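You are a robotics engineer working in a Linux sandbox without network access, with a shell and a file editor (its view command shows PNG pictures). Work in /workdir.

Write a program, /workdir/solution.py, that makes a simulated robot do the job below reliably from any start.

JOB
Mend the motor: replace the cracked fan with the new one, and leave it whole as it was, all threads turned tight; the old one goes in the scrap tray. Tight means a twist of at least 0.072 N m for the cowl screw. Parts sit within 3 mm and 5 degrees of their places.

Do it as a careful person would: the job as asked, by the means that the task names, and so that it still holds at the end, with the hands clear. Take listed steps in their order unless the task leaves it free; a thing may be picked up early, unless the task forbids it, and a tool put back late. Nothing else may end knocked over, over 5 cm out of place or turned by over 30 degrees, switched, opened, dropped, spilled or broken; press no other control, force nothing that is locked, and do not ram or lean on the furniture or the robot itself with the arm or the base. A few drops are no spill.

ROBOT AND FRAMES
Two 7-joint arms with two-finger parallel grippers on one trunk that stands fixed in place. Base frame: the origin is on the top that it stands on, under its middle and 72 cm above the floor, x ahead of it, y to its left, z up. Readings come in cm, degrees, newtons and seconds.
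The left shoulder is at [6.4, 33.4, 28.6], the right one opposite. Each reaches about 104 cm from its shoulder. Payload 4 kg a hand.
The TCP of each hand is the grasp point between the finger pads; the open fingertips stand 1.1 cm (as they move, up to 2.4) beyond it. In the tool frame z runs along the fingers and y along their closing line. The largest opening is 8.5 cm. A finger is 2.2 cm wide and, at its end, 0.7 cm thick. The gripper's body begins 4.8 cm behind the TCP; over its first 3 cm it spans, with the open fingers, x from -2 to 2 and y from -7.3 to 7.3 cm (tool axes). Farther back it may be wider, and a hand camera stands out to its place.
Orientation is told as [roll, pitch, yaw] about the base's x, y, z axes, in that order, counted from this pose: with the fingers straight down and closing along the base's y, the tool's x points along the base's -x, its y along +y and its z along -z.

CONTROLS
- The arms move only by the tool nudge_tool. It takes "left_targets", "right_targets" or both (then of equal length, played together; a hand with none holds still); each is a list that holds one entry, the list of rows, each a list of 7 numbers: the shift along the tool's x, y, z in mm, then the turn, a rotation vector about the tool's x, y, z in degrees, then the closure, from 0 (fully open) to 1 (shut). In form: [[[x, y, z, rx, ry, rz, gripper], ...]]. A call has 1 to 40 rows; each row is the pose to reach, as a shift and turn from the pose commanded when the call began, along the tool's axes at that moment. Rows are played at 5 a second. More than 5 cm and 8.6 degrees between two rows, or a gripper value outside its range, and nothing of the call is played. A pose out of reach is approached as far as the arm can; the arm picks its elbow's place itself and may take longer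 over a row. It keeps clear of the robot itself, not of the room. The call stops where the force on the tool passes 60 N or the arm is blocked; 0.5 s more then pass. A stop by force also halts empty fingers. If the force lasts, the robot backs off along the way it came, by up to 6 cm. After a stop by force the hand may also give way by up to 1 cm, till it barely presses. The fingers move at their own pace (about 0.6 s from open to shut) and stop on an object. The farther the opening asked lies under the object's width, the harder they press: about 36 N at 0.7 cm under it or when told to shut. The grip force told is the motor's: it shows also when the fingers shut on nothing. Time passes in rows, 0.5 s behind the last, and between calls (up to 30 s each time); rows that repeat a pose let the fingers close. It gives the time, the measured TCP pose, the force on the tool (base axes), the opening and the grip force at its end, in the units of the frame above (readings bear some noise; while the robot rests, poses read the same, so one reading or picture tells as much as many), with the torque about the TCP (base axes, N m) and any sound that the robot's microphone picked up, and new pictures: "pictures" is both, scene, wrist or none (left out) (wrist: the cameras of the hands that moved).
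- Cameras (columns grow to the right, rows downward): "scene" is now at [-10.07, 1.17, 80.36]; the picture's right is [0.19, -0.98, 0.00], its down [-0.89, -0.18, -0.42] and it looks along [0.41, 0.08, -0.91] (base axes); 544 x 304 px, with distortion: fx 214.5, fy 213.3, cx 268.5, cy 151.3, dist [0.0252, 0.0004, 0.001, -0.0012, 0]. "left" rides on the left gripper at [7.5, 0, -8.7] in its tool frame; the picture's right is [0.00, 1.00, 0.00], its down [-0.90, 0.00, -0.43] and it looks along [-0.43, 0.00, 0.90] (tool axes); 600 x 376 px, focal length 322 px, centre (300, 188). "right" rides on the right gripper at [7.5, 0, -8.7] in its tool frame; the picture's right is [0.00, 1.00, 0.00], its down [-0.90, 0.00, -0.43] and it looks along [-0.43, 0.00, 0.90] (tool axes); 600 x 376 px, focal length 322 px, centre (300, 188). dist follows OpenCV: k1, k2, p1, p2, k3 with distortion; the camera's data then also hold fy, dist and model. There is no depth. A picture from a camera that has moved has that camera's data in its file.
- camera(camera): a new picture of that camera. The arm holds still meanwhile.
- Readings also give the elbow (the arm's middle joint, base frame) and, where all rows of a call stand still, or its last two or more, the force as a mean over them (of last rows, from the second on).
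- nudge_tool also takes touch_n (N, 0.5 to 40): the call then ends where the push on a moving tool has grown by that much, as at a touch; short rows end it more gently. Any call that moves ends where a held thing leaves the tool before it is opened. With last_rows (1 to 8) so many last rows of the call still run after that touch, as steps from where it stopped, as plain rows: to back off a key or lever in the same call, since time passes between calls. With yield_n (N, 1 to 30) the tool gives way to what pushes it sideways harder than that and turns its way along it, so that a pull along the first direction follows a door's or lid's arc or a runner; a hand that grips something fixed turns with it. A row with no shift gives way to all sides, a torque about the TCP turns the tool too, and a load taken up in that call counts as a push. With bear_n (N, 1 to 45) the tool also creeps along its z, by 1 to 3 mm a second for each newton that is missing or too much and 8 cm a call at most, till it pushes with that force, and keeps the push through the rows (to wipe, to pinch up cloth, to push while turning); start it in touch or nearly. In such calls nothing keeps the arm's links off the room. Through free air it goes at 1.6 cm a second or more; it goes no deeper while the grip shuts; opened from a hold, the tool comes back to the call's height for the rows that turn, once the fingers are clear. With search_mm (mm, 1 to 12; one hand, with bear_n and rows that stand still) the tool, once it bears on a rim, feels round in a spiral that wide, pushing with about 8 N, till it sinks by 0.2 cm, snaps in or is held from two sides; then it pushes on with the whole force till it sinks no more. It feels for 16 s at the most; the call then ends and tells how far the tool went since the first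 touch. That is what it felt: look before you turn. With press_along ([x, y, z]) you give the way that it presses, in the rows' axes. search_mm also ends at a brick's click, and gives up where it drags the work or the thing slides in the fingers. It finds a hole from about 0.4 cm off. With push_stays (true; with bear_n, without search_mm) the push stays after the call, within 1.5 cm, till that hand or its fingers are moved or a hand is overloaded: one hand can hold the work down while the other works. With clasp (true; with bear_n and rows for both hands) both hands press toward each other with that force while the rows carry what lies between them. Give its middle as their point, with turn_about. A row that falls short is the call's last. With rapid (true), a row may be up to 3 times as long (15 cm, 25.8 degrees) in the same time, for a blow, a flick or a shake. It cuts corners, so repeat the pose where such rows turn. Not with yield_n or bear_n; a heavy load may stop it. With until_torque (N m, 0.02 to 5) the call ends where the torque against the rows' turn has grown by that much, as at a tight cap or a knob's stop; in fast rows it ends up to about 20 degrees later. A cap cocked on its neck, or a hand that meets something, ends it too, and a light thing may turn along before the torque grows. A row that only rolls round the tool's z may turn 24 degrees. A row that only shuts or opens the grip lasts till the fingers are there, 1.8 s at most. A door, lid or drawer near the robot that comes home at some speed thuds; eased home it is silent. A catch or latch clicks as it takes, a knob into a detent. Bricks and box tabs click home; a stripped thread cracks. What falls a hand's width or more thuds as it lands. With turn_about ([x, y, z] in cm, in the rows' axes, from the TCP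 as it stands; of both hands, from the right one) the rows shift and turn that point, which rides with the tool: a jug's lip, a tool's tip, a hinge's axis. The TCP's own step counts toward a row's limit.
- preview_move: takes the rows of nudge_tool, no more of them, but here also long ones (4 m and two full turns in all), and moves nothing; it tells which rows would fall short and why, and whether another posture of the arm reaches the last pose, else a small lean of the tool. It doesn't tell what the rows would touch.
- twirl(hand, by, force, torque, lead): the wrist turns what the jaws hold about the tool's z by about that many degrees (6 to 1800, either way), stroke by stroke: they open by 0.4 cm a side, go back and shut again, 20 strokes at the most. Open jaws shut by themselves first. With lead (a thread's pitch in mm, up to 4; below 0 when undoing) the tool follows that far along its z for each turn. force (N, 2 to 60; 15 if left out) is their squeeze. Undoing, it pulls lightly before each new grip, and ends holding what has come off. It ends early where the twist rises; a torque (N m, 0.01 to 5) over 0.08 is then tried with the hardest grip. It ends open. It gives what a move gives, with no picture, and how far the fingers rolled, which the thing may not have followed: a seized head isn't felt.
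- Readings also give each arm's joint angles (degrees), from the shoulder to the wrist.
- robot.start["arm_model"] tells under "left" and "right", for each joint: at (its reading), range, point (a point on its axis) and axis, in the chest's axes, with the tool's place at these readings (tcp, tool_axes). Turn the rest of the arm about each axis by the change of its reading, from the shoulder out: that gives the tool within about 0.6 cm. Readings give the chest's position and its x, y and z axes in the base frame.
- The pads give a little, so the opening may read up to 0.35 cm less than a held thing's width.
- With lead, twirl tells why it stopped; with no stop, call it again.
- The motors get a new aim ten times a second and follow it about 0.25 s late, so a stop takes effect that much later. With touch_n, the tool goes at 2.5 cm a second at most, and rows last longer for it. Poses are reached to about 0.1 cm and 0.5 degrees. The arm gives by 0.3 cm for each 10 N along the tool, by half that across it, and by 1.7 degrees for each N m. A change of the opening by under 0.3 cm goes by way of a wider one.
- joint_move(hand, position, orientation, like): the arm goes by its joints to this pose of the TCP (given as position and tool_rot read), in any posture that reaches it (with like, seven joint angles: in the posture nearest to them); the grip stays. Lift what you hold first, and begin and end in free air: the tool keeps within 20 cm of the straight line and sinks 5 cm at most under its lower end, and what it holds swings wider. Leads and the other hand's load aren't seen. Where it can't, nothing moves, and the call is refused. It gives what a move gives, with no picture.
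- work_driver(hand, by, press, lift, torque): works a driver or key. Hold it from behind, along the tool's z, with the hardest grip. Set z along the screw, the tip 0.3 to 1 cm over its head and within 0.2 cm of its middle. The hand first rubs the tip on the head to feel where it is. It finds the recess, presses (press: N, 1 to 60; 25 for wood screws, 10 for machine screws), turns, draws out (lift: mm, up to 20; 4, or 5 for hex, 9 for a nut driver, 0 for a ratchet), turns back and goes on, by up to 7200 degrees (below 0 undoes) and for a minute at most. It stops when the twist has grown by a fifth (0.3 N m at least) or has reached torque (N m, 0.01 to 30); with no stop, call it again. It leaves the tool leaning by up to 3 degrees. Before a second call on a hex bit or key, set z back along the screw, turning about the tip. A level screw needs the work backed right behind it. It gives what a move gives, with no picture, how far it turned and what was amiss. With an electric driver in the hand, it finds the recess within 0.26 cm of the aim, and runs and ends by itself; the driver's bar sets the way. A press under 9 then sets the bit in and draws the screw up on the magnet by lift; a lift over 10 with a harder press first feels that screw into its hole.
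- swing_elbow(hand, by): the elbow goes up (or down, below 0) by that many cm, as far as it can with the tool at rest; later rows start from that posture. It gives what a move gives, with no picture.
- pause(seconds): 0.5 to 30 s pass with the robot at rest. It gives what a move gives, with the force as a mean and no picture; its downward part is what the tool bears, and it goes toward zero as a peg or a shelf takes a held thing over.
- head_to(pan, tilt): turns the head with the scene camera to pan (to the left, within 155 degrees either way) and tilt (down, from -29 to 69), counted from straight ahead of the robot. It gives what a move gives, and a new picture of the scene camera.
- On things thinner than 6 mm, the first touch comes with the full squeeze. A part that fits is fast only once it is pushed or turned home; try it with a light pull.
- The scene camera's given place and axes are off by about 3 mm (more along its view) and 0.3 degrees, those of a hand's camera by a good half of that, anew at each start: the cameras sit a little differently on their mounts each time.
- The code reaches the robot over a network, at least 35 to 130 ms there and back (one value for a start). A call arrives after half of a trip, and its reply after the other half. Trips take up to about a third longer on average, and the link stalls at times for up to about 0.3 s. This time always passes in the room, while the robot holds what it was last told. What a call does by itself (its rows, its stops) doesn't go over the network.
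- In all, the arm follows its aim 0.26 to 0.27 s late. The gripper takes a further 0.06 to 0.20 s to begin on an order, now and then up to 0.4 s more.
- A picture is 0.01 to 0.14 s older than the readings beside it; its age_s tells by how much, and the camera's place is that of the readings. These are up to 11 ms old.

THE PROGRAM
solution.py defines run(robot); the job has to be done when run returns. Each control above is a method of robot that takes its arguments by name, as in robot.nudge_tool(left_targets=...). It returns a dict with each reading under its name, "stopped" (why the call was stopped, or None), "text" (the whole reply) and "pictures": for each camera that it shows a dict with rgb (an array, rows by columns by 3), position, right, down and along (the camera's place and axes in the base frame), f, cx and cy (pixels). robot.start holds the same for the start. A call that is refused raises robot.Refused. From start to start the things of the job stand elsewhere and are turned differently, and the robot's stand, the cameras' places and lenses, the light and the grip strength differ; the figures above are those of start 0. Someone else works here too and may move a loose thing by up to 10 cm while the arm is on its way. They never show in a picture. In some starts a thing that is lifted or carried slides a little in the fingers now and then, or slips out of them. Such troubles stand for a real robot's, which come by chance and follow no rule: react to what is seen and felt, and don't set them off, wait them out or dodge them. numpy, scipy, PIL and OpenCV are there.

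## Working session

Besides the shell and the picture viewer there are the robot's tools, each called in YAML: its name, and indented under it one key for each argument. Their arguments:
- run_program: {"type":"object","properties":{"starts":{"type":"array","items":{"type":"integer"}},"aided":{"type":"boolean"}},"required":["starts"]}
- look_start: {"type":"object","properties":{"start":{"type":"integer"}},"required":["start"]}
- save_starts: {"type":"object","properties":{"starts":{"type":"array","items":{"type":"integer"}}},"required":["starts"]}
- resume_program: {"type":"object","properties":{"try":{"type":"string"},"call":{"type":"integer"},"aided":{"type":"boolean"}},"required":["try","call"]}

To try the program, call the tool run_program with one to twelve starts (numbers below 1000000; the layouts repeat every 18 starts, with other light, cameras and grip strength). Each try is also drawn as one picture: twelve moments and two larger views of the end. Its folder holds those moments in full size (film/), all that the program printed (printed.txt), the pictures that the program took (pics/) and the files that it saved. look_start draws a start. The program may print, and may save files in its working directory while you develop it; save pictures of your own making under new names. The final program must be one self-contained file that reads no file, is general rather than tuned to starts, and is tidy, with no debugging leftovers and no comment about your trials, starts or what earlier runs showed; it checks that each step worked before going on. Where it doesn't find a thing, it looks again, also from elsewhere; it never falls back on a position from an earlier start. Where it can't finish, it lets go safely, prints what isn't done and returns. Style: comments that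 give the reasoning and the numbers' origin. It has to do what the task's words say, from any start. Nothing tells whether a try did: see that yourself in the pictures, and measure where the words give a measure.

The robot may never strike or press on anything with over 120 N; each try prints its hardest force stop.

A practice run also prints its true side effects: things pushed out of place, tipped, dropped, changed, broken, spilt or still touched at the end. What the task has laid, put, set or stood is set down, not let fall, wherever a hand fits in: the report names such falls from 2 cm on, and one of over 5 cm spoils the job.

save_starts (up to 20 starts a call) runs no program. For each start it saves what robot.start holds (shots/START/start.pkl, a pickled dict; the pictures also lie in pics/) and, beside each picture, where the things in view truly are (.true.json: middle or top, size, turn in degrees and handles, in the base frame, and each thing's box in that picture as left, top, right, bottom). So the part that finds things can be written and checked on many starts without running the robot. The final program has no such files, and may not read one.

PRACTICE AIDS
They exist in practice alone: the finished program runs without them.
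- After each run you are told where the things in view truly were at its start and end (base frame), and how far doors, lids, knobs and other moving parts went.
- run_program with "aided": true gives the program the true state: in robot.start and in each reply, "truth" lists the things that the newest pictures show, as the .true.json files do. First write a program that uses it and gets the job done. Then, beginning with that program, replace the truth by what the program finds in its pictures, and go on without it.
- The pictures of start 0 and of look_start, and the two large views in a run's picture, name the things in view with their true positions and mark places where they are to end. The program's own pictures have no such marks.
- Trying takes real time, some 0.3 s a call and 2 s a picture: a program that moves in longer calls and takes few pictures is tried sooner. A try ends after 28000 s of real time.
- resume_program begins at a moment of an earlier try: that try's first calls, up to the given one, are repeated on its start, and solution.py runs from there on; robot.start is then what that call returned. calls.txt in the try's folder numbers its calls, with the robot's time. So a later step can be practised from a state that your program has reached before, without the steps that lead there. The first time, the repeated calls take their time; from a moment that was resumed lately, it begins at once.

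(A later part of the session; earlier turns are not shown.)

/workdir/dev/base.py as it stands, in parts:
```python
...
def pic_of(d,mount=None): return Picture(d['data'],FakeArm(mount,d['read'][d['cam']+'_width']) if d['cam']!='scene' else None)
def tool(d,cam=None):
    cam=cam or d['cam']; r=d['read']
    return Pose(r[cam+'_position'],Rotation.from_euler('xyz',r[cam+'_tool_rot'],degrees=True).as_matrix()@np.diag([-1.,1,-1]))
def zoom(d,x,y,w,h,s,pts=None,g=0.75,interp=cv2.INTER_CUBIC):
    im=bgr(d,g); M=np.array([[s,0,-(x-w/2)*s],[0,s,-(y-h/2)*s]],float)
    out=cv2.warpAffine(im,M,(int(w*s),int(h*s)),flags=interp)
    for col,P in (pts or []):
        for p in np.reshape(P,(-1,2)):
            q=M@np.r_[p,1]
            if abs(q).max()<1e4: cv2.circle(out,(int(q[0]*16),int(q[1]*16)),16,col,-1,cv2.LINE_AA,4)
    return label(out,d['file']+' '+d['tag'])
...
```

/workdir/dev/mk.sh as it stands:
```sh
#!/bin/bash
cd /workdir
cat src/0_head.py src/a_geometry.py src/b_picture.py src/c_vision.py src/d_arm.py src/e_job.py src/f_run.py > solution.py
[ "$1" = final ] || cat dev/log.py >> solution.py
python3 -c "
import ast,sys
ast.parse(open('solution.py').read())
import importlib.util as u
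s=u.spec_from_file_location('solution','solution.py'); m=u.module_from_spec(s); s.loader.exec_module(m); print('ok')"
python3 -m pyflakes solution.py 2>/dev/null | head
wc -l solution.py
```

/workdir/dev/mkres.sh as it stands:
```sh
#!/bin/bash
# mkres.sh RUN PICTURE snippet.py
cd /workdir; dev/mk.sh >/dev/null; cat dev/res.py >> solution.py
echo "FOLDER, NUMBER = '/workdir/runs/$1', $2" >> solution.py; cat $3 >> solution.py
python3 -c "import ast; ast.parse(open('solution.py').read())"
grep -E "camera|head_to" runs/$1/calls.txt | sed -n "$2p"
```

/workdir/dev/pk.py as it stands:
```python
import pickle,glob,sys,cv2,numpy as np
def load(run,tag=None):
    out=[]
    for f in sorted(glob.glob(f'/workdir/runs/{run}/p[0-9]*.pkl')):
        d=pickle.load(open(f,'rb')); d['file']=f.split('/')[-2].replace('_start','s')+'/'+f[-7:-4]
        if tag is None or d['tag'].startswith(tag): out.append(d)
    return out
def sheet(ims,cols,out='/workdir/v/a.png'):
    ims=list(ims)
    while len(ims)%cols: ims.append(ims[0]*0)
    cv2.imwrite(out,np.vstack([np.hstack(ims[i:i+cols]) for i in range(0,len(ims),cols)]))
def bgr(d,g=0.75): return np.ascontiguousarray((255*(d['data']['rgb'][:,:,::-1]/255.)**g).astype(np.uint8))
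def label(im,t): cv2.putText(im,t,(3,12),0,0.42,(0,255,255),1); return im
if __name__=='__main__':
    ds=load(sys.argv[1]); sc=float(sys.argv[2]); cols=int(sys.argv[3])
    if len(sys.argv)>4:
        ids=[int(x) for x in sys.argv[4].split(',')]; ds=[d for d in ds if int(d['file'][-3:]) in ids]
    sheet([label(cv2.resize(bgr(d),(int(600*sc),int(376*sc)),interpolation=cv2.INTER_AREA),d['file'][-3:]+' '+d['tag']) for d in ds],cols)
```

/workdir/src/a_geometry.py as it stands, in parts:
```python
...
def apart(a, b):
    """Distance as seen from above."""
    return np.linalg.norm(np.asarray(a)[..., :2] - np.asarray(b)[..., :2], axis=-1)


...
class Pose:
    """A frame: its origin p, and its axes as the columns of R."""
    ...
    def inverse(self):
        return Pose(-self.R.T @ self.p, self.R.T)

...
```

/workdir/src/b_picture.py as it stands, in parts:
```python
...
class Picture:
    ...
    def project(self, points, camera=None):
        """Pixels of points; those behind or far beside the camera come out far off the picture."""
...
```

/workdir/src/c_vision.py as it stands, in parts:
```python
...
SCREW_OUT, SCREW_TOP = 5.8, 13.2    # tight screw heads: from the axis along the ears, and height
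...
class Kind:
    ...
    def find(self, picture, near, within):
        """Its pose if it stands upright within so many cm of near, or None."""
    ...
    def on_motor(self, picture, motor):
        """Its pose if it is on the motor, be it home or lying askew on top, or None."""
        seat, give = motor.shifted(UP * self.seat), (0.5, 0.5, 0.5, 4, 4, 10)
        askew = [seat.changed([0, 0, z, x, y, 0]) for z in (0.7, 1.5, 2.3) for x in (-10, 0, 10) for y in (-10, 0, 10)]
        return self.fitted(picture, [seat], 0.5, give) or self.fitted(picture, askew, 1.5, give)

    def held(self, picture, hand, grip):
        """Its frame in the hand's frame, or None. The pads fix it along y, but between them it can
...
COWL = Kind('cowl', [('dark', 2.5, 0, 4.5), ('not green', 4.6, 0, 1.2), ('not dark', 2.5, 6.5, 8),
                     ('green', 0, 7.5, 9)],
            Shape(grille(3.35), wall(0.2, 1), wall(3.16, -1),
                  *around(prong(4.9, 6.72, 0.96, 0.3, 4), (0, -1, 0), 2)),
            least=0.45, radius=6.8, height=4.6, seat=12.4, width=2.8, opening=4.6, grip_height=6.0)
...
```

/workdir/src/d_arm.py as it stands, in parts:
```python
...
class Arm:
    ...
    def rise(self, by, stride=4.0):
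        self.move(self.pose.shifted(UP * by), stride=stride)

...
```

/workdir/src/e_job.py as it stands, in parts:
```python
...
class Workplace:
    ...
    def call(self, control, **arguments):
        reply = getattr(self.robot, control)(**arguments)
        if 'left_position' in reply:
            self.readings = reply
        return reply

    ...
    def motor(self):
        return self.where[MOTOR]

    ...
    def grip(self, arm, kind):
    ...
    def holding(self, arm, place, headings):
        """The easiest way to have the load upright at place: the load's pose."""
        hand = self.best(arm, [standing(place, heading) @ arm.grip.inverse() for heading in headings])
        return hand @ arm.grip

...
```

```bash
cd /workdir; sed -n '/== survey/,/== loosen/p' runs/031_start46/log.txt | cut -c1-170; sed -n '/== remove/,/== tighten/p' runs/031_start42/log.txt | cut -c1-170 | head -75; python3 dev/pk.py 031_start42 0.7 3 19,20,28,29,30,31,32,33,34,38,39,46
```

```text
== survey
  1   2s s look_round<survey
  2   4s s look_round<survey
  3   6s s look_round<survey
    straightened left [24. 12.  0. 76. -0. 92.  0.]
  4  19s l look_down<locate<survey [19.3  6.1 37.2] q [ 43  -1 -20  96   0  86   1]
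    find motor near [19.4  6.1]: [19.86  5.34  0.  ] h135.0 l[0. 0.] (5.0s)
  5  26s l calibrate<survey [19.7  5.3 44.8] q [ 44   0 -20  80   0  99   0]
  6  31s l calibrate<survey [20.2  5.5 44.9] q [  43    0  -20   80    0  100 -119]
  7  33s l calibrate<survey [20.   5.4 30.9] q [  42    2  -21  105    1   74 -120]
  8  38s l calibrate<survey [19.7  5.2 31.1] q [ 39   2 -25 104   1  74  -1]
  9  43s l calibrate<survey [19.8  5.3 30.9] q [ 35   2 -28 105   1  73 120]
 10  45s l calibrate<survey [19.8  5.2 45. ] q [ 35   1 -28  79   0 100 120]
    calibrated left mount [ 0.04  0.25 -0.18 -0.12 -0.01  0.03] motor [19.74  5.63  0.  ] h134.9 l[0. 0.] (12.1s)
    find driver near [19.7  5.6]: None
    find driver near [19.7  5.6]: [-4.25 20.06  0.83] h132.7 l[1.19 0.2 ]
    find new fan near [19.7  5.6]: None (1.7s)
    find new fan near [19.7  5.6]: [ 35.56 -12.76   0.  ] h56.9 l[0. 0.]
    find scrap tray near [19.7  5.6]: [-18.15  22.18   0.16] h50.5 l[0. 0.]
== loosen_screws
== remove_cowl
    free spot [43. 68.  0.]
 17 149s l look_down<remove_cowl [42.8 68.1 26.1] q [-29  30  25  76 -12  76  10]
 18 153s l approach<grip<take<remove_cowl [26.  44.4 23.1] q [-21  -6   8 127   1  58  73]
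    on_motor cowl: [-0.01 -0.07 12.47] h-0.1 l[-0.93 -0.08]
    shut 2.80
 19 164s l check_grip<take<remove_cowl [26.  44.5 23.3] q [-20  -6   8 127   1  58  73]
    held cowl: [ 0.02 -0.01 -0.01] h0.0 l[ 0.61 -0.12]
    free spot [43. 68.  0.]
 20 169s l check_grip<bring<over<put_aside<remove_cowl [43.1 67.8  8.7] q [-29  42  22  92 -19  50  13]
    held cowl: [ 0.    0.09 -0.04] h0.1 l[0.66 0.24]
    stop: stopped in row 9 (left hand): the force on the tool changed by as much as was asked; the c [42.9  67.9   6.06] [ 0.9 -0.5  0.4]
== scrap_old_fan
 21 181s l approach<grip<take<scrap_old_fan [26.3 44.5 21.3] q [-11  -4  18 129   2  54   1]
    on_motor cracked fan: [-0.07  0.08 12.92] h-0.1 l[0.08 0.68]
    shut 2.40
 22 193s l check_grip<take<scrap_old_fan [26.3 44.5 21.5] q [-11  -4  18 129   1  55   1]
    held cracked fan: [0.04 0.04 0.08] h-0.1 l[ 0.87 -1.27]
 23 198s l check_grip<bring<over<scrap_old_fan [55.8 45.4  9.6] q [ -8  41  12  89 -11  52  11]
    held cracked fan: [0.04 0.01 0.12] h-0.1 l[0.46 0.51]
    tray check 0.76
    stop: stopped in row 8 (left hand): the force on the tool changed by as much as was asked; the c [55.93 45.35  4.17] [ 0.4 -0.7 -0.3]
 24 208s l scrap_old_fan [55.8 45.2 10.4] q [ -7  40  12  89 -11  53  10]
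== fit_new_fan
 25 212s l approach<grip<take<mount<fit_new_fan [39.  57.2  8.6] q [-25  32  16 111 -13  39  20]
    find new fan near [38.9 56.7]: [38.77 56.78  0.  ] h154.9 l[0. 0.]
    shut 2.39
 26 223s l check_grip<take<mount<fit_new_fan [38.6 56.9  8.6] q [-25  32  15 112 -13  38  20]
    held new fan: [-0.11  0.01  0.04] h0.3 l[0.04 0.27]
 27 227s l check_grip<bring<mount<fit_new_fan [26.2 44.4 19.4] q [ -8  -1  22 132   0  50 -68]
    held new fan: [0.06 0.01 0.  ] h-0.3 l[ 0.15 -0.36]
    stop: stopped in row 17 (left hand): the force on the tool changed by as much as was asked; the  [26.2  44.58 16.56] [-0.8 -0.4  0.5]
 28 236s l mount<fit_new_fan [26.4 44.6 22.6] q [ -8  -5  22 127   1  58 -70]
    on_motor new fan: [ 0.04 -0.03 12.92] h-0.2 l[0.17 0.09]
== refit_cowl
 29 240s l approach<grip<take<mount<refit_cowl [42.6 67.9 10.8] q [-35  39  15  91 -11  52   8]
    find cowl near [42.9 67.9]: [42.86 67.87  0.  ] h134.8 l[0. 0.]
    shut 2.78
 30 252s l check_grip<take<mount<refit_cowl [42.8 67.8 11. ] q [-34  39  14  91 -11  52   8]
    held cowl: [ 0.01 -0.01  0.  ] h-0.3 l[ 0.1  -0.43]
    screws stand True
 31 257s l check_grip<bring<mount<refit_cowl [26.1 44.5 22.1] q [-32  -4  -2 128  -1  56  76]
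    held cowl: [ 0.01 -0.06 -0.03] h0.2 l[1.01 0.21]
    stop: stopped in row 21 (left hand): the force on the tool changed by as much as was asked; the  [26.09 44.75 18.67] [ 2.  -0.4 -0.1]
    !! nudge_tool ['heard: thud']
    stop: stopped in row 4 (left hand): the force on the tool changed by as much as was asked; the c [26.15 44.68 18.49] [ 0.4 -1.6  0.7]
 32 268s l mount<refit_cowl [26.1 44.8 24.5] q [-32  -6   0 125  -1  61  78]
    on_motor cowl: [ 0.04 -0.04 12.41] h-0.4 l[ 0.   -0.01]
    screws stand None
 33 270s l approach<grip<take<mount<refit_cowl [26.1 44.4 23.4] q [-32  -5  -1 126   0  59  76]
    on_motor cowl: [ 0.03  0.   12.43] h-0.6 l[-0.14 -0.24]
    shut 2.80
 34 278s l check_grip<take<mount<refit_cowl [26.2 44.6 23.3] q [-31  -5  -1 126   0  59  76]
    held cowl: [-0.06  0.06 -0.05] h0.1 l[0.98 0.91]
    screws stand None
 35 282s l check_grip<right_screws<mount<refit_cowl [26.3 44.5 23.5] q [-23  -5   7 126   0  59  75]
    held cowl: [-0.01  0.03 -0.03] h0.1 l[-0.02  0.07]
    screws stand None
 36 285s l check_grip<right_screws<mount<refit_cowl [26.2 44.6 23.4] q [-15  -6  14 126   2  60  73]
    held cowl: [-0.   -0.02  0.01] h-0.2 l[ 0.01 -0.05]
    screws stand None
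 37 289s l check_grip<right_screws<mount<refit_cowl [26.3 44.5 23.4] q [ -6  -6  21 126   3  59  72]
    held cowl: [ 0.03 -0.01  0.05] h0.2 l[-0.06  0.07]
 38 291s l check_grip<bring<mount<refit_cowl [26.2 44.5 22.3] q [ -7  -6  22 128   1  56  74]
    held cowl: [ 0.    0.04 -0.05] h-0.1 l[ 0.19 -0.06]
    stop: stopped in row 22 (left hand): the force on the tool changed by as much as was asked; the  [26.14 44.58 18.52] [ 0.4 -1.   0.7]
 39 298s l mount<refit_cowl [26.3 44.5 24.8] q [ -7  -8  22 125   2  62  72]
    on_motor cowl: [ 0.02  0.05 12.44] h0.5 l[ 1.24 -0.05]
    screws stand None
 40 300s l approach<grip<take<mount<refit_cowl [26.1 44.6 23.3] q [ -7  -6  21 127   3  59  71]
    on_motor cowl: [ 0.02 -0.01 12.44] h0.0 l[-0.42 -0.15]
    shut 2.79
 41 310s l check_grip<take<mount<refit_cowl [26.3 44.4 23.3] q [ -6  -6  21 127   3  59  71]
    held cowl: [-0.07  0.06 -0.1 ] h-0.2 l[0.88 0.22]
    screws stand None
```

View /workdir/v/a.png

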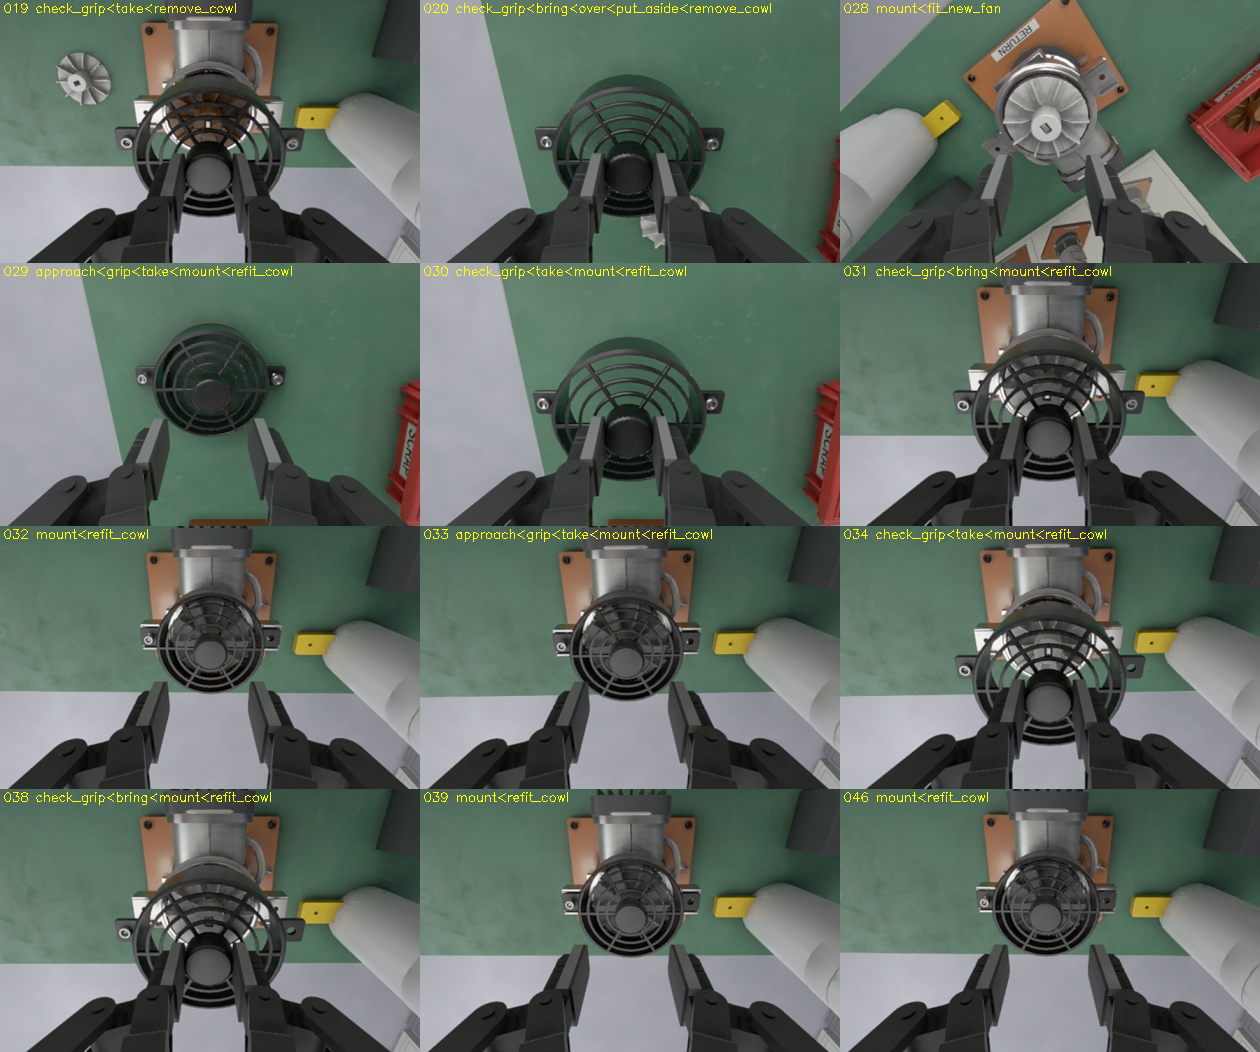

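```bash
cd /workdir; sed -n '/== refit/,/== tighten/p' runs/031_start49/log.txt | cut -c1-150 | head -60; cat > dev/t19.py <<'E'
from base import *
run=sys.argv[1]; ids=[int(x) for x in sys.argv[2].split(',')]; ims=[]
for d in load(run):
    if int(d['file'][-3:]) not in ids: continue
    pic=pic_of(d,d['mount']); m=Pose(*d['where']['motor'])
    if d['load']: g=COWL.held(pic,tool(d),Pose(*d['grip'])); c=tool(d)@g; top=.75
    else: c=COWL.on_motor(pic,m) if apart(tool(d).p,m.p)<5 else COWL.find(pic,d['where']['cowl'][0],3); top=1.3
    P=sorted([pic.project(c([s*5.8,0,top])) for s in (1,-1)],key=lambda p:p[0])
    for p in P: ims.append(zoom(d,p[0],p[1],40,40,4.5,[((0,0,255),p)]))
sheet(ims,8)
E
cd dev; python3 t19.py 031_start49 29,30,31,32,33,34,35,36,37,38,39,40,41,45,46,47; cp ../v/a.png ../v/b.png; cd ..; python3 dev/pk.py 031_start46 0.7 3 5,6,10,23,24,33
```

```text
== refit_cowl
 29 242s l approach<grip<take<mount<refit_cowl [ 38.1 -20.   10.8] q [ 49  55 -24  61  20  68 -10]
    find cowl near [ 38.1 -20. ]: [ 38.05 -19.96  -0.  ] h30.0 l[0. 0.]
    shut 2.81
 30 250s l check_grip<take<mount<refit_cowl [ 38.1 -20.1  11. ] q [ 49  54 -23  60  20  69 -10]
    held cowl: [ 0.    0.01 -0.  ] h-0.4 l[ 0.47 -0.47]
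    screws stand None
 31 254s l check_grip<right_screws<mount<refit_cowl [ 38.1 -20.   11. ] q [ 46  55 -29  61  25  69 -13]
    held cowl: [ 0.03 -0.01  0.05] h-0.0 l[ 0.   -0.07]
    screws stand True
 32 259s l check_grip<bring<mount<refit_cowl [23.4  2.  22.2] q [ 16  22 -58 108  21  63  52]
    held cowl: [-0.03  0.04  0.01] h0.2 l[0.92 0.21]
    stop: stopped in row 22 (left hand): the force on the tool changed by as much as was asked; the  [23.42  2.27 18.57] [-0.2  0.1 -0.1]
 33 268s l mount<refit_cowl [23.5  2.4 24.6] q [ 12  19 -61 106  17  64  57]
    on_motor cowl: [ 0.06 -0.01 12.5 ] h0.7 l[-1.95  0.43]
    screws stand None
    straightened left [55.  5. -6. 84.  1. 91. -0.]
 34 279s l approach<grip<take<mount<refit_cowl [23.4  2.2 23.3] q [ 53  11  -8 108   2  60  72]
    on_motor cowl: [ 0.07  0.06 12.48] h0.4 l[-1.03  0.34]
    shut 2.80
 35 287s l check_grip<take<mount<refit_cowl [23.5  2.  23.5] q [ 52  12  -9 108   2  61  72]
    held cowl: [-0.07  0.09  0.07] h0.0 l[-1.07 -0.  ]
    screws stand None
 36 290s l check_grip<right_screws<mount<refit_cowl [23.5  2.1 23.5] q [ 53  11  -8 108   2  60  72]
    held cowl: [ 0.04  0.01 -0.01] h0.0 l[ 0.09 -0.06]
    screws stand None
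 37 294s l check_grip<right_screws<mount<refit_cowl [23.5  2.  23.4] q [ 58  11  -3 108   1  60  73]
    held cowl: [0.   0.   0.02] h0.0 l[0.01 0.04]
    screws stand None
 38 297s l check_grip<right_screws<mount<refit_cowl [23.5  2.  23.4] q [ 58  11  -2 108   0  60  74]
    held cowl: [ 0.   -0.06 -0.02] h0.1 l[-0.15 -0.01]
 39 299s l check_grip<bring<mount<refit_cowl [23.5  2.3 22.1] q [ 57  12  -3 110  -1  58  76]
    held cowl: [-0.06 -0.01 -0.02] h-0.2 l[-0.56  0.12]
    stop: stopped in row 22 (left hand): the force on the tool changed by as much as was asked; the  [23.56  2.25 18.54] [-0.1  0.4  0.2]
 40 307s l mount<refit_cowl [23.5  2.3 24.6] q [ 58  10  -1 108  -1  62  76]
    on_motor cowl: [-0.03 -0.01 12.46] h-1.2 l[-2.06  0.35]
    screws stand None
 41 309s l approach<grip<take<mount<refit_cowl [23.4  2.  23.4] q [ 59  12  -1 108   0  61  76]
    on_motor cowl: [-0.05 -0.   12.48] h-1.1 l[-1.6   0.39]
    shut 2.78
    stop: stopped in row 5 (left hand): the force on the tool changed by as much as was asked; the c [23.46  2.11 18.87] [-0.8 -0.2 -1.6]
Trying again, as the cowl doesn't come off.
 42 327s l approach<grip<take<mount<refit_cowl [23.4  2.  23.4] q [ 56  11  -5 108   1  60  75]
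    on_motor cowl: [-0.06  0.1  12.52] h-0.2 l[-1.12  0.16]
    shut 2.80
 43 338s l check_grip<take<mount<refit_cowl [23.4  2.1 23.4] q [ 57  11  -3 108   1  60  74]
    held cowl: [-0.07  0.06  0.05] h-0.3 l[-0.76  0.07]
    screws stand True
 44 339s l check_grip<bring<mount<refit_cowl [23.5  2.2 22.2] q [ 56  12  -4 110   0  58  75]
    held cowl: [ 0.05 -0.    0.  ] h-0.0 l[-0.1  -0.04]
    stop: stopped in row 22 (left hand): the force on the tool changed by as much as was asked; the  [23.46  2.18 18.54] [-0.2 -0.3  0.2]
 45 346s l mount<refit_cowl [23.4  2.2 24.6] q [ 56  10  -5 107   0  62  75]
    on_motor cowl: [-0.04 -0.01 12.46] h0.9 l[-2.02  0.27]
    screws stand None
 46 349s l approach<grip<take<mount<refit_cowl [23.4  2.1 23.3] q [ 56  11  -5 108   1  60  73]
    on_motor cowl: [-0.04  0.   12.46] h0.9 l[-1.79  0.17]
    shut 2.78
 47 359s l check_grip<take<mount<refit_cowl [23.4  2.2 23.4] q [ 55  11  -6 108   1  61  72]
    held cowl: [-0.02  0.03  0.04] h-0.9 l[-1.03  0.13]
    screws stand None
```

View /workdir/v/b.png

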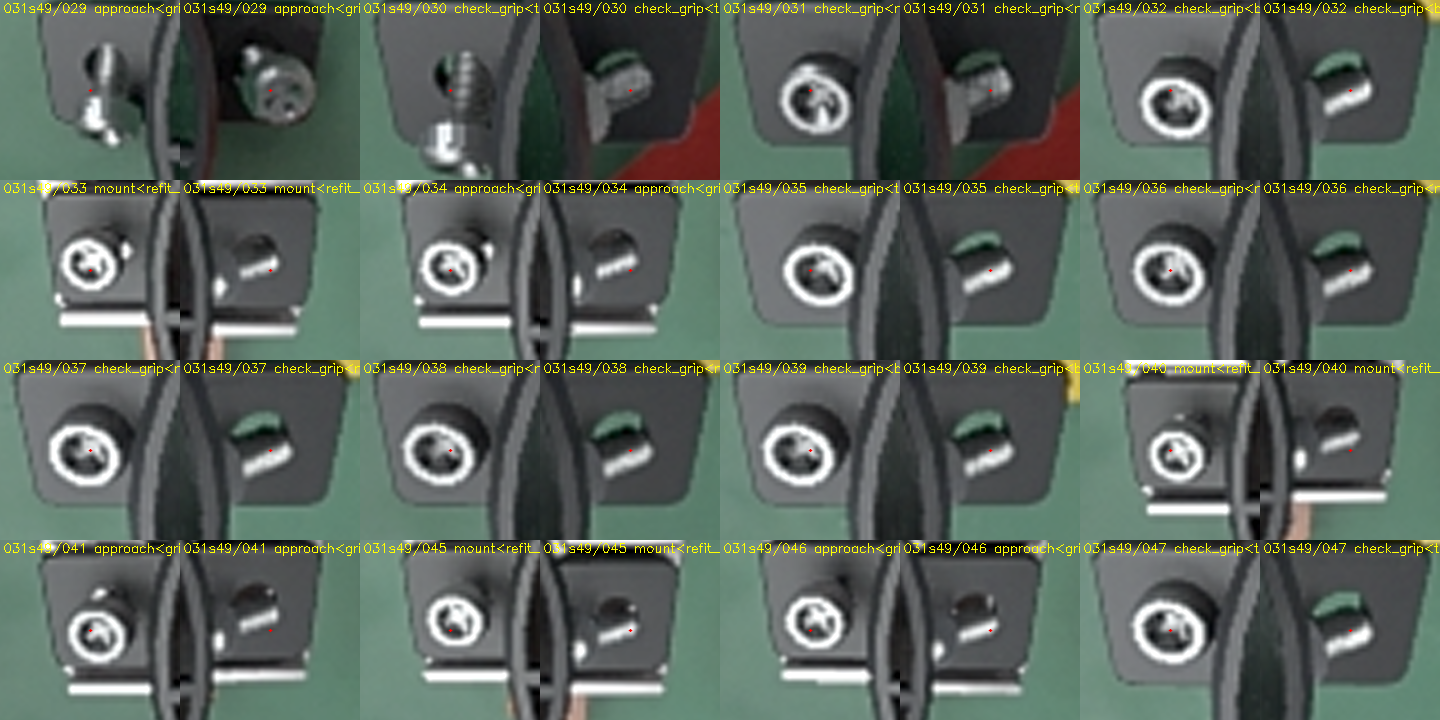

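View /workdir/v/a.png

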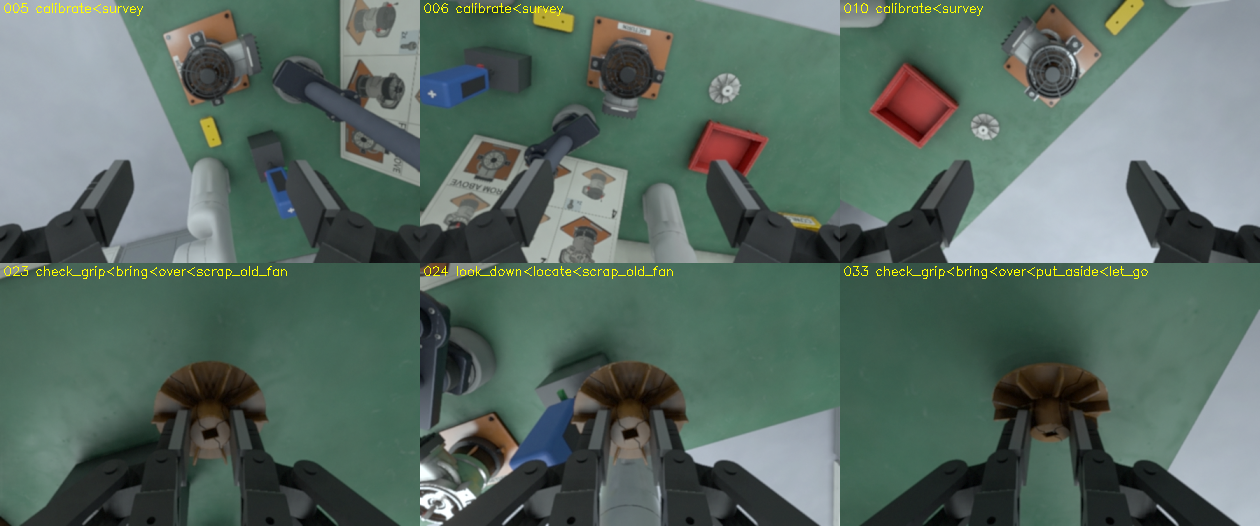

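```bash
cd /workdir; sed -n '/^ 47 /,$p' runs/031_start49/log.txt | cut -c1-130 | grep -v "held\|stop:" | head -70; cd dev; python3 t19.py 031_start49 52,53,54,55,56,57,58,59,$(ls ../runs/031_start49/p0*.pkl | tail -1 | sed 's/.*p0//;s/.pkl//')
```

```text
 47 359s l check_grip<take<mount<refit_cowl [23.4  2.2 23.4] q [ 55  11  -6 108   1  61  72]
    screws stand None
 48 362s l check_grip<right_screws<mount<refit_cowl [23.4  2.2 23.4] q [ 59  11  -2 109   1  60  73]
    screws stand None
 49 366s l check_grip<right_screws<mount<refit_cowl [23.4  2.1 23.4] q [ 59  11  -1 108   0  61  73]
    screws stand None
 50 369s l check_grip<right_screws<mount<refit_cowl [23.4  2.1 23.4] q [ 64  11   3 108   0  60  74]
 51 371s l check_grip<bring<mount<refit_cowl [23.4  2.2 22. ] q [ 62  12   3 110  -2  58  76]
 52 382s l mount<refit_cowl [23.5  2.4 24.4] q [ 60  10   2 108  -2  62  76]
    on_motor cowl: [ 0.01 -0.1  12.42] h-0.2 l[-2.48  0.34]
    screws stand None
 53 384s l approach<grip<take<mount<refit_cowl [23.3  2.  23.3] q [ 61  11   1 109   0  60  76]
    on_motor cowl: [ 0.01 -0.02 12.47] h0.9 l[-1.83  0.21]
    shut 2.79
 54 394s l check_grip<take<mount<refit_cowl [23.4  2.  23.5] q [ 60  11   0 108   0  61  74]
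    screws stand None
 55 398s l check_grip<right_screws<mount<refit_cowl [23.5  2.  23.5] q [ 64  11   4 108  -1  61  75]
    screws stand None
 56 401s l check_grip<right_screws<mount<refit_cowl [23.4  2.1 23.5] q [ 65  11   5 108  -1  61  75]
    screws stand None
 57 405s l check_grip<right_screws<mount<refit_cowl [23.5  2.  23.5] q [ 65  11   6 108  -1  61  75]
 58 407s l check_grip<bring<mount<refit_cowl [23.5  2.3 22.2] q [ 67  12   9 110  -3  58  78]
 59 415s l mount<refit_cowl [23.5  2.2 24.7] q [ 66  10   8 107  -3  63  77]
    on_motor cowl: [-0.02 -0.01 12.47] h0.6 l[-1.65  0.12]
== tighten_screws
 60 421s l approach<grip<take<take_driver<tighten_screws [-0.6 16.2 27.7] q [ 75 -18 -24 125  -8  72 -51]
    find driver near [-0.6 16.3]: [-0.71 16.32  0.82] h135.5 l[0.52 0.08] (3.3s)
    shut 4.22
 61 434s l check_grip<take<take_driver<tighten_screws [-0.7 16.  29.4] q [ 75 -18 -24 122  -8  75 -51]
    stand [27.    6.99  0.8 ] h0.5 l[0. 0.]
    way (np.False_, np.int64(1))
 62 442s l check_grip<bring<set_way<tighten_screws [31.  -5.5 21.8] q [60 25  5 91 -3 64 80]
    !! nudge_tool ['heard: click']
 63 451s l check_grip<set_way<tighten_screws [31.1 -5.6 20.8] q [59 26  4 92 -2 62 80]
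    way (np.True_, np.int64(-1))
 64 456s l check_grip<bring<onto_screw<tighten<tighten_screws [19.4  6.2 36. ] q [67 -2  5 99  0 83 12]
    bear 6.0 x5 tip [ 5.88  0.08 13.07]
    bear 12.0 x40 tip [ 5.83 -0.06 12.25]
    bear 12.0 x20 tip [ 5.81 -0.03 12.  ]
 65 481s l check_grip<bring<onto_screw<tighten<tighten_screws [19.3  6.3 36. ] q [65 -2  2 99  0 83 12]
    bear 6.0 x5 tip [ 5.84 -0.02 13.03]
    bear 12.0 x40 tip [ 5.85 -0.01 12.  ]
    bear 12.0 x20 tip [ 5.83 -0.01 12.  ]
 66 495s l check_grip<bring<onto_screw<tighten<tighten_screws [27.6 -2.  35.8] q [ 61  13   4  82  -1  84 -12]
    bear 6.0 x5 tip [-5.64  0.02 13.67]
    bear 12.0 x40 tip [-5.68  0.05 13.19]
    bear 12.0 x20 tip [-5.69  0.01 13.19]
 67 511s l check_grip<tighten_screws [27.5 -2.1 36.8] q [60 13  2 80 -1 87 -8]
    way (np.True_, np.int64(-1))
 68 516s l check_grip<bring<set_way<tighten_screws [31.2 -5.5 21.9] q [ 68  25  17  91  -8  64 -95]
    !! nudge_tool ['heard: click']
 69 524s l check_grip<set_way<tighten_screws [31.1 -5.7 20.9] q [ 68  26  17  92  -7  63 -95]
    way (np.False_, np.int64(1))
 70 531s l check_grip<bring<stow_driver<tighten_screws [-0.6 16.2 29.4] q [ 98 -17  -9 122  -2  74 -62]
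    stand [27.02  6.92  0.8 ] h0.5 l[0. 0.]
 71 549s l stow_driver<tighten_screws [-0.8 16.4 28.5] q [ 97 -17 -11 124  -3  72 -62]
    find driver near [-0.6 16.3]: [-0.67 16.29  0.84] h135.1 l[-0.82 -0.29] (3.0s)
 72 555s l look_down<tighten_screws [23.4  2.1 27.9] q [ 78   8  20 103  -3  69   4]
    on_motor cowl: [ 0.07 -0.06 12.4 ] h0.3 l[-0.85 -0.84]
The motor is mended, and the cracked fan is in the scrap tray.
```

View /workdir/v/a.png

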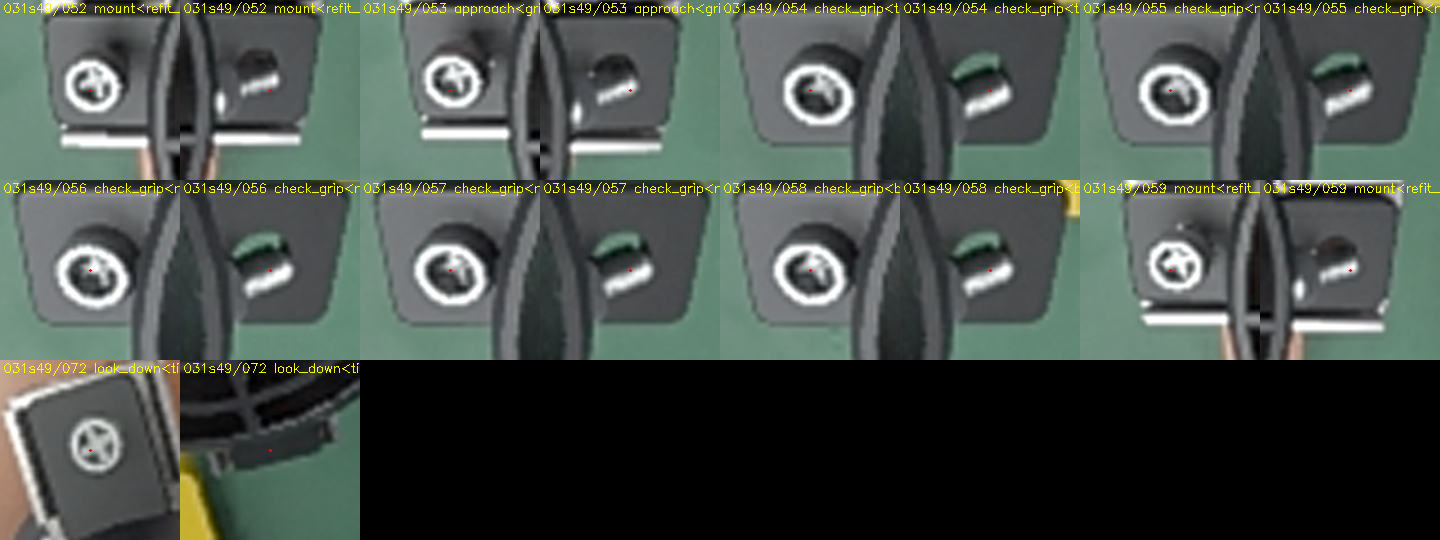

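```bash
cd /workdir; grep -l "work_driver" runs/*/calls.txt | head -20; for f in $(grep -l "work_driver" runs/*/calls.txt | head -3); do d=$(dirname $f); echo == $d; grep -n "work_driver" $d/solution.py | head -5; grep -i -A3 "magnet\|amiss\|turned" $d/printed.txt | cut -c1-260 | head -14; done; cat > dev/t20.py <<'E'
from base import *
ds={d['file'][-3:]:d for d in load('031_start49')}
d1=load('031_start46'); 
ims=[zoom(d1[4],300,188,150,110,4), zoom(d1[5],190,28,100,73.34,6)[:440,:600]]
d2=load('031_start42')
ims+=[zoom(d2[31],450,165,100,73.34,6)[:440,:600], zoom(d2[27],130,165,100,73.34,6)[:440,:600]]
sheet(ims,2)
E
cd dev; python3 t20.py; ls ../shots | head -30; ls ../v | head -50
```

```text
runs/006_start0/calls.txt
runs/007_start0/calls.txt
runs/010_start0/calls.txt
runs/010_start18/calls.txt
runs/011_start0/calls.txt
runs/011_start18/calls.txt
runs/011_start72/calls.txt
runs/017_start108/calls.txt
runs/017_start126/calls.txt
runs/025_start26/calls.txt
== runs/006_start0
57:    o=b.call('work_driver',hand=h,by=-3600,press=10,lift=15); b.show(h); print(extra(o))
['turned: 0.0', 'stopped: it comes no further out']
 t 131.1 p [33.42, 7.92, 37.27] r [0.1, 0.1, 134.9] F [0.4, -0.2, -3.3] M [0.01, -0.01, 0.0] w 4.24 gf 34.4 q [57.2, 7.7, 17.8, 86.3, -2.5, 86.3, 5.7] stop None
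== runs/007_start0
60:    o=b.call('work_driver',hand=h,by=-360,press=5,lift=20); b.show(h); print(extra(o))
['turned: 0.0', 'stopped: the bit has found no recess']
 t 229.5 p [33.4, 7.89, 37.66] r [-0.1, 0.0, 135.1] F [0.2, -1.1, -3.6] M [0.03, 0.02, -0.01] w 4.19 gf 33.1 q [51.4, 7.7, 10.7, 85.4, -1.4, 87.0, 4.2] stop None
== runs/010_start0
88:        b.call('work_driver',hand=h,by=-360,press=5,lift=20); tip(b,h,'wd'); snap(b)
91:        b.call('work_driver',hand=h,by=-3600,press=12,lift=4); tip(b,h,'wd'); snap(b)
92:        b.call('work_driver',hand=h,by=-360,press=5,lift=20); tip(b,h,'wd'); snap(b)
wd t 135.2 tip [-5.8   0.13 14.01] r [0.1, -0.5, -159.0] F [0.5, -0.2, -3.7] M [-0.02, -0.02, -0.01] w 4.19 ['turned: 0.0', 'stopped: the bit has found no recess']
    cowl screw [33.4, 8.0, 13.1] -136.0 0
    cowl screw [41.6, 16.1, 12.5] 45.0 0
up t 139.9 tip [-5.8   0.17 15.98] r [0.1, -0.5, -159.0] F [0.1, -0.3, -3.3] M [-0.01, 0.0, -0.02] w 4.19 []
0
1
10
1001
1002
1003
1004
1005
1006
1007
1008
1009
1010
1011
1012
1013
1014
1015
1016
1017
1018
1019
1020
11
12
13
14
15
16
17
a.png
a1.png
a2.png
b.png
scenes0.png
scenes1.png
```

View /workdir/v/a.png

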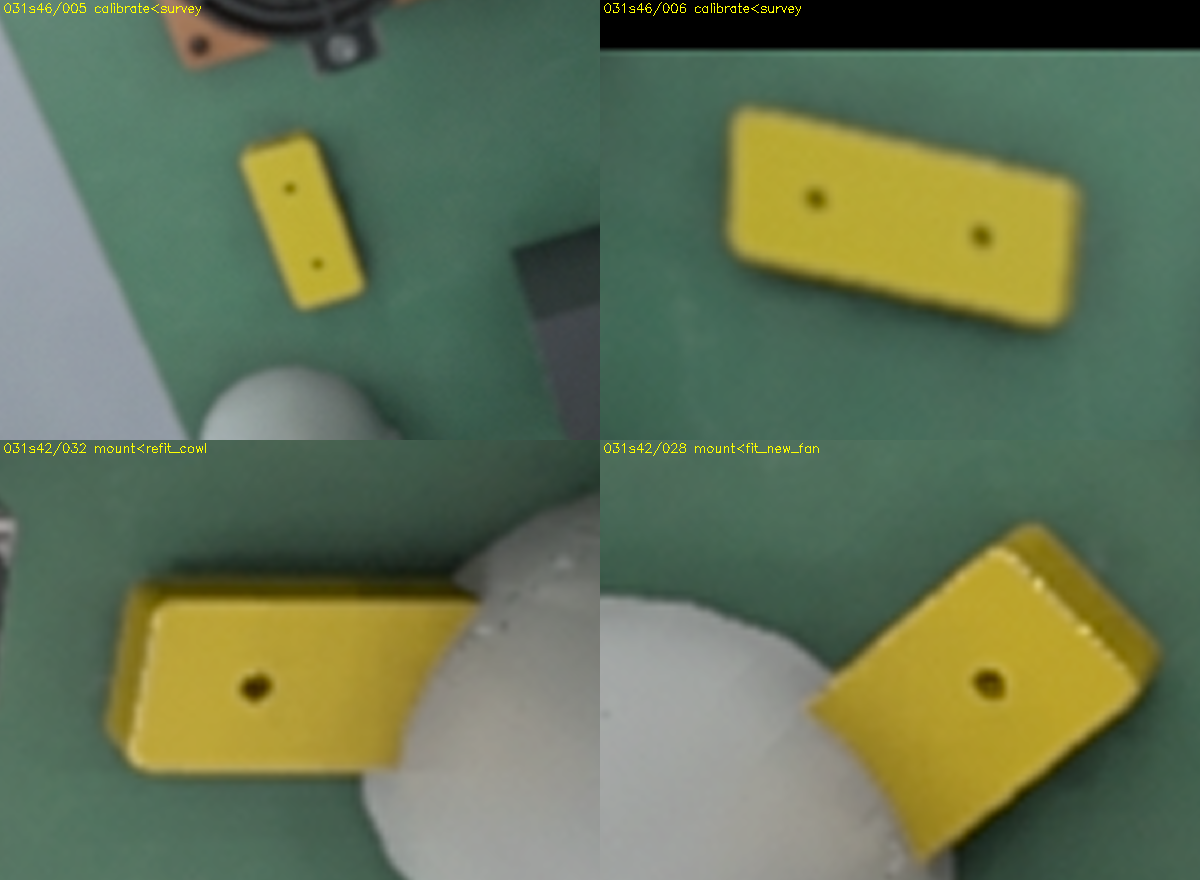

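```bash
cd /workdir; sed -n '/^FOLDER/,$p' runs/025_start26/solution.py; cut -c1-260 runs/025_start26/log.txt | head -50; echo; sed -n 80,100p runs/010_start0/solution.py; for r in 010_start0 010_start18 011_start0 011_start18 011_start72 017_start108 017_start126; do echo == $r; grep -A2 "^wd" runs/$r/printed.txt | cut -c1-200 | head -9; done
```

```text
FOLDER, NUMBER = '/workdir/runs/024_start26', 13
def snippet(job, arm):
    def tip(): return job.motor.inverse()(arm.pose(arm.grip.p))
    def seat(top):
        pose = job.holding(arm, job.motor([SCREW_OUT, 0, top]), job.motor.heading + np.arange(0, 360, 30))
        job.aim(arm, pose, 0.6); arm.bear(6.0, 5)
    seat(SCREW_TOP); arm.bear(12, 33)
    print('A: straight up from running'); arm.rise(1.6, 0.2); truth(job, arm, 'cowl screw'); 
    seat(SCREW_TOP + 0.5); arm.bear(12, 12); arm.bear(5, 5)
    print('B: slow'); arm.follow([arm.pose.shifted(UP * 0.6)], 0.03); truth(job, arm, 'cowl screw'); arm.rise(1.0, 0.2); truth(job, arm, 'cowl screw')
    pose = job.holding(arm, job.motor([SCREW_OUT, 0, 13.7]), job.motor.heading + np.arange(0, 360, 30)); job.aim(arm, pose, 0.7)
    print('C: work_driver press 6')
    r = job.call('work_driver', hand=arm.name, by=-360, press=6, lift=18); print([l for l in r['text'].split('\n') if 'turned' in l or 'stop' in l], r['time_s'], tip()); truth(job, arm, 'cowl screw')
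    arm.rise(2.0, 0.3); truth(job, arm, 'cowl screw')
101  89s l check_grip<restore [48.7 23.2 35.4] q [  5  18 -12  76   4  86  -2]
    held driver: [-0.01  0.08 -0.06] h-0.0 l[ 0.3  -0.12]
    bear 6.0 x5 tip [ 5.75  0.08 13.15]
    bear 12 x33 tip [ 5.78  0.1  13.6 ]
A: straight up from running
102 104s l truth<snippet [48.6 23.3 33.5] q [  4  18 -12  80   4  82  -1]
      T cowl screw [-5.84  0.03 12.5 ] yaw 45.0 tilt 0
      T cowl screw [ 5.83 -0.02 13.  ] yaw 127.0 tilt 0
    bear 6.0 x5 tip [ 5.77  0.1  13.61]
    bear 12 x12 tip [ 5.8   0.13 13.61]
    bear 5 x5 tip [ 5.79  0.09 13.61]
B: slow
103 116s l truth<snippet [48.4 23.2 32.8] q [  4  18 -12  82   4  81  -1]
      T cowl screw [-5.84  0.03 12.5 ] yaw 45.0 tilt 0
      T cowl screw [ 5.83 -0.02 13.  ] yaw 157.0 tilt 0
104 118s l truth<snippet [48.5 23.2 33.7] q [  4  18 -12  80   4  82  -1]
      T cowl screw [-5.84  0.03 12.5 ] yaw 45.0 tilt 0
      T cowl screw [ 5.83 -0.02 13.  ] yaw 157.0 tilt 0
C: work_driver press 6
    stop: nothing hangs on the bit [48.58 23.39 36.27] [ 0.7  0.9 -2.8]
['turned: 0.0', 'stopped: nothing hangs on the bit'] 220.0 [ 5.75  0.14 17.53]
105 220s l truth<snippet [48.6 23.4 36.3] q [ 13  17   1  76  -1  87 -62]
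      T cowl screw [-5.84  0.03 12.5 ] yaw 45.0 tilt 0
      T cowl screw [ 5.76  0.05 13.  ] yaw 38.0 tilt 0
106 222s l truth<snippet [48.5 23.2 38.3] q [ 13  17   1  72  -1  91 -63]
      T cowl screw [-5.84  0.03 12.5 ] yaw 45.0 tilt 0
      T cowl screw [ 5.76  0.05 13.  ] yaw 38.0 tilt 0

def run(robot):
    print(os.getcwd(),time.ctime(),os.listdir('.'))
    k=startno()
    print([ (t['name'],t.get('centre')) for t in robot.start['truth']])
    b=Bot(robot); h='left'; R=down(135)
    grab_driver(b)
    if k==0:
        undo(b,h,-5.8); snap(b)
        b.call('work_driver',hand=h,by=-360,press=5,lift=20); tip(b,h,'wd'); snap(b)
    elif k==18:
        aim(b,h,W(-5.8,0,14.1),R)
        b.call('work_driver',hand=h,by=-3600,press=12,lift=4); tip(b,h,'wd'); snap(b)
        b.call('work_driver',hand=h,by=-360,press=5,lift=20); tip(b,h,'wd'); snap(b)
    elif k==36:
        undo(b,h,5.8); b.rows(h,[[0,0,-i*2,0,0,0,1] for i in range(1,25)]); snap(b,h)
        b.go(h,W(-5.8,0,37),R)
        undo(b,h,-5.8); snap(b)
    else:
        undo(b,h,-5.8); snap(b)
        b.rows(h,[[0,0,0,0,0,0,1]]*6,bear_n=1); tip(b,h,'bear1')
        b.rows(h,[[0,0,-i*0.15,0,0,-i*3,1] for i in range(1,31)]); tip(b,h,'roll'); snap(b)
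== 010_start0
wd t 135.2 tip [-5.8   0.13 14.01] r [0.1, -0.5, -159.0] F [0.5, -0.2, -3.7] M [-0.02, -0.02, -0.01] w 4.19 ['turned: 0.0', 'stopped: the bit has found no recess']
    cowl screw [33.4, 8.0, 13.1] -136.0 0
    cowl screw [41.6, 16.1, 12.5] 45.0 0
== 010_start18
wd t 53.6 tip [-5.73  0.31 13.86] r [-0.6, -0.6, 134.9] F [0.4, 0.1, -3.6] M [-0.03, 0.0, 0.0] w 4.29 ['turned: 0.0', 'stopped: it comes no further out']
    cowl screw [33.3, 8.0, 13.0] 154.0 0
    cowl screw [41.6, 16.1, 12.5] 45.0 0
wd t 147.6 tip [-5.94  0.2  13.9 ] r [-0.9, -0.3, -159.2] F [0.2, -0.8, -3.7] M [-0.02, 0.03, -0.01] w 4.23 ['turned: 0.0', 'stopped: the bit has found no recess']
    cowl screw [33.4, 8.0, 13.0] 128.0 0
    cowl screw [41.6, 16.1, 12.5] 45.0 0
== 011_start0
wd t 140.7 tip [-5.91  0.12 14.08] r [0.2, -0.2, -159.2] F [0.0, 0.4, -2.7] M [0.01, -0.04, 0.0] w 4.22 ['turned: 0.0', 'stopped: the bit has found no recess']
    cowl screw [33.3, 7.9, 13.0] -81.0 0
    cowl screw [41.6, 16.1, 12.5] 45.0 0
== 011_start18
wd t 135.8 tip [-5.75  0.13 13.95] r [-0.5, -0.2, 68.9] F [-0.5, 0.4, -3.2] M [0.0, -0.01, 0.01] w 4.22 ['turned: 0.0', 'stopped: the bit has found no recess']
    cowl screw [33.3, 8.0, 13.0] 124.0 0
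    cowl screw [41.6, 16.1, 12.5] 45.0 0
== 011_start72
wd t 114.7 tip [-5.77  0.09 13.97] r [0.4, 0.3, 134.8] F [0.0, 0.7, -3.0] M [-0.03, 0.01, -0.01] w 4.19 ['turned: 0.0', 'stopped: it comes no further out']
    cowl screw [33.4, 8.0, 13.0] 73.0 0
    cowl screw [41.6, 16.1, 12.5] 45.0 0
--
wd t 215.0 tip [-5.84  0.15 14.21] r [0.7, -0.2, -159.3] F [0.0, 0.1, -2.6] M [0.02, 0.02, -0.02] w 4.19 ['turned: 0.0', 'stopped: the bit has found no recess']
    cowl screw [33.4, 8.0, 13.0] 146.0 0
    cowl screw [41.6, 16.1, 12.5] 45.0 0
== 017_start108
== 017_start126
```

```bash
cd /workdir; cat > dev/s5.py <<'E'
def snippet(job, arm):
    def tip(): return job.motor.inverse()(arm.pose(arm.grip.p))
    def wd(**k):
        t = job.readings['time_s']
        r = job.call('work_driver', hand=arm.name, **k)
        print('TRUE wd', k, [l for l in r['text'].split('\n') if not l.startswith(('left', 'right', 'chest', 'head', 'time', 'truth'))][:4], round(r['time_s'] - t), tip())
        r = job.call('camera', camera=arm.name)
        print('TRUE   ', [(job.motor.inverse()(t['centre']).round(2), t['yaw'], t.get('tilt')) for t in r.get('truth', []) if t['name'] == 'cowl screw'])
    def aim(top, above):
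        pose = job.holding(arm, job.motor([SCREW_OUT, 0, top]), job.motor.heading + np.arange(0, 360, 30))
        arm.rise(1.0); job.aim(arm, pose, above)
    aim(SCREW_TOP, 0.6)
    wd(by=-3600, press=12, lift=4)
    wd(by=-360, press=6, lift=18)
    aim(SCREW_TOP + 0.5, 0.6)
    wd(by=-7200, press=10, lift=8)
    aim(SCREW_TOP + 0.5, 0.6)
    wd(by=-90, press=8, lift=20)
E
dev/mkres.sh 024_start26 13 dev/s5.py
```

```text
33 89.0 s camera
```

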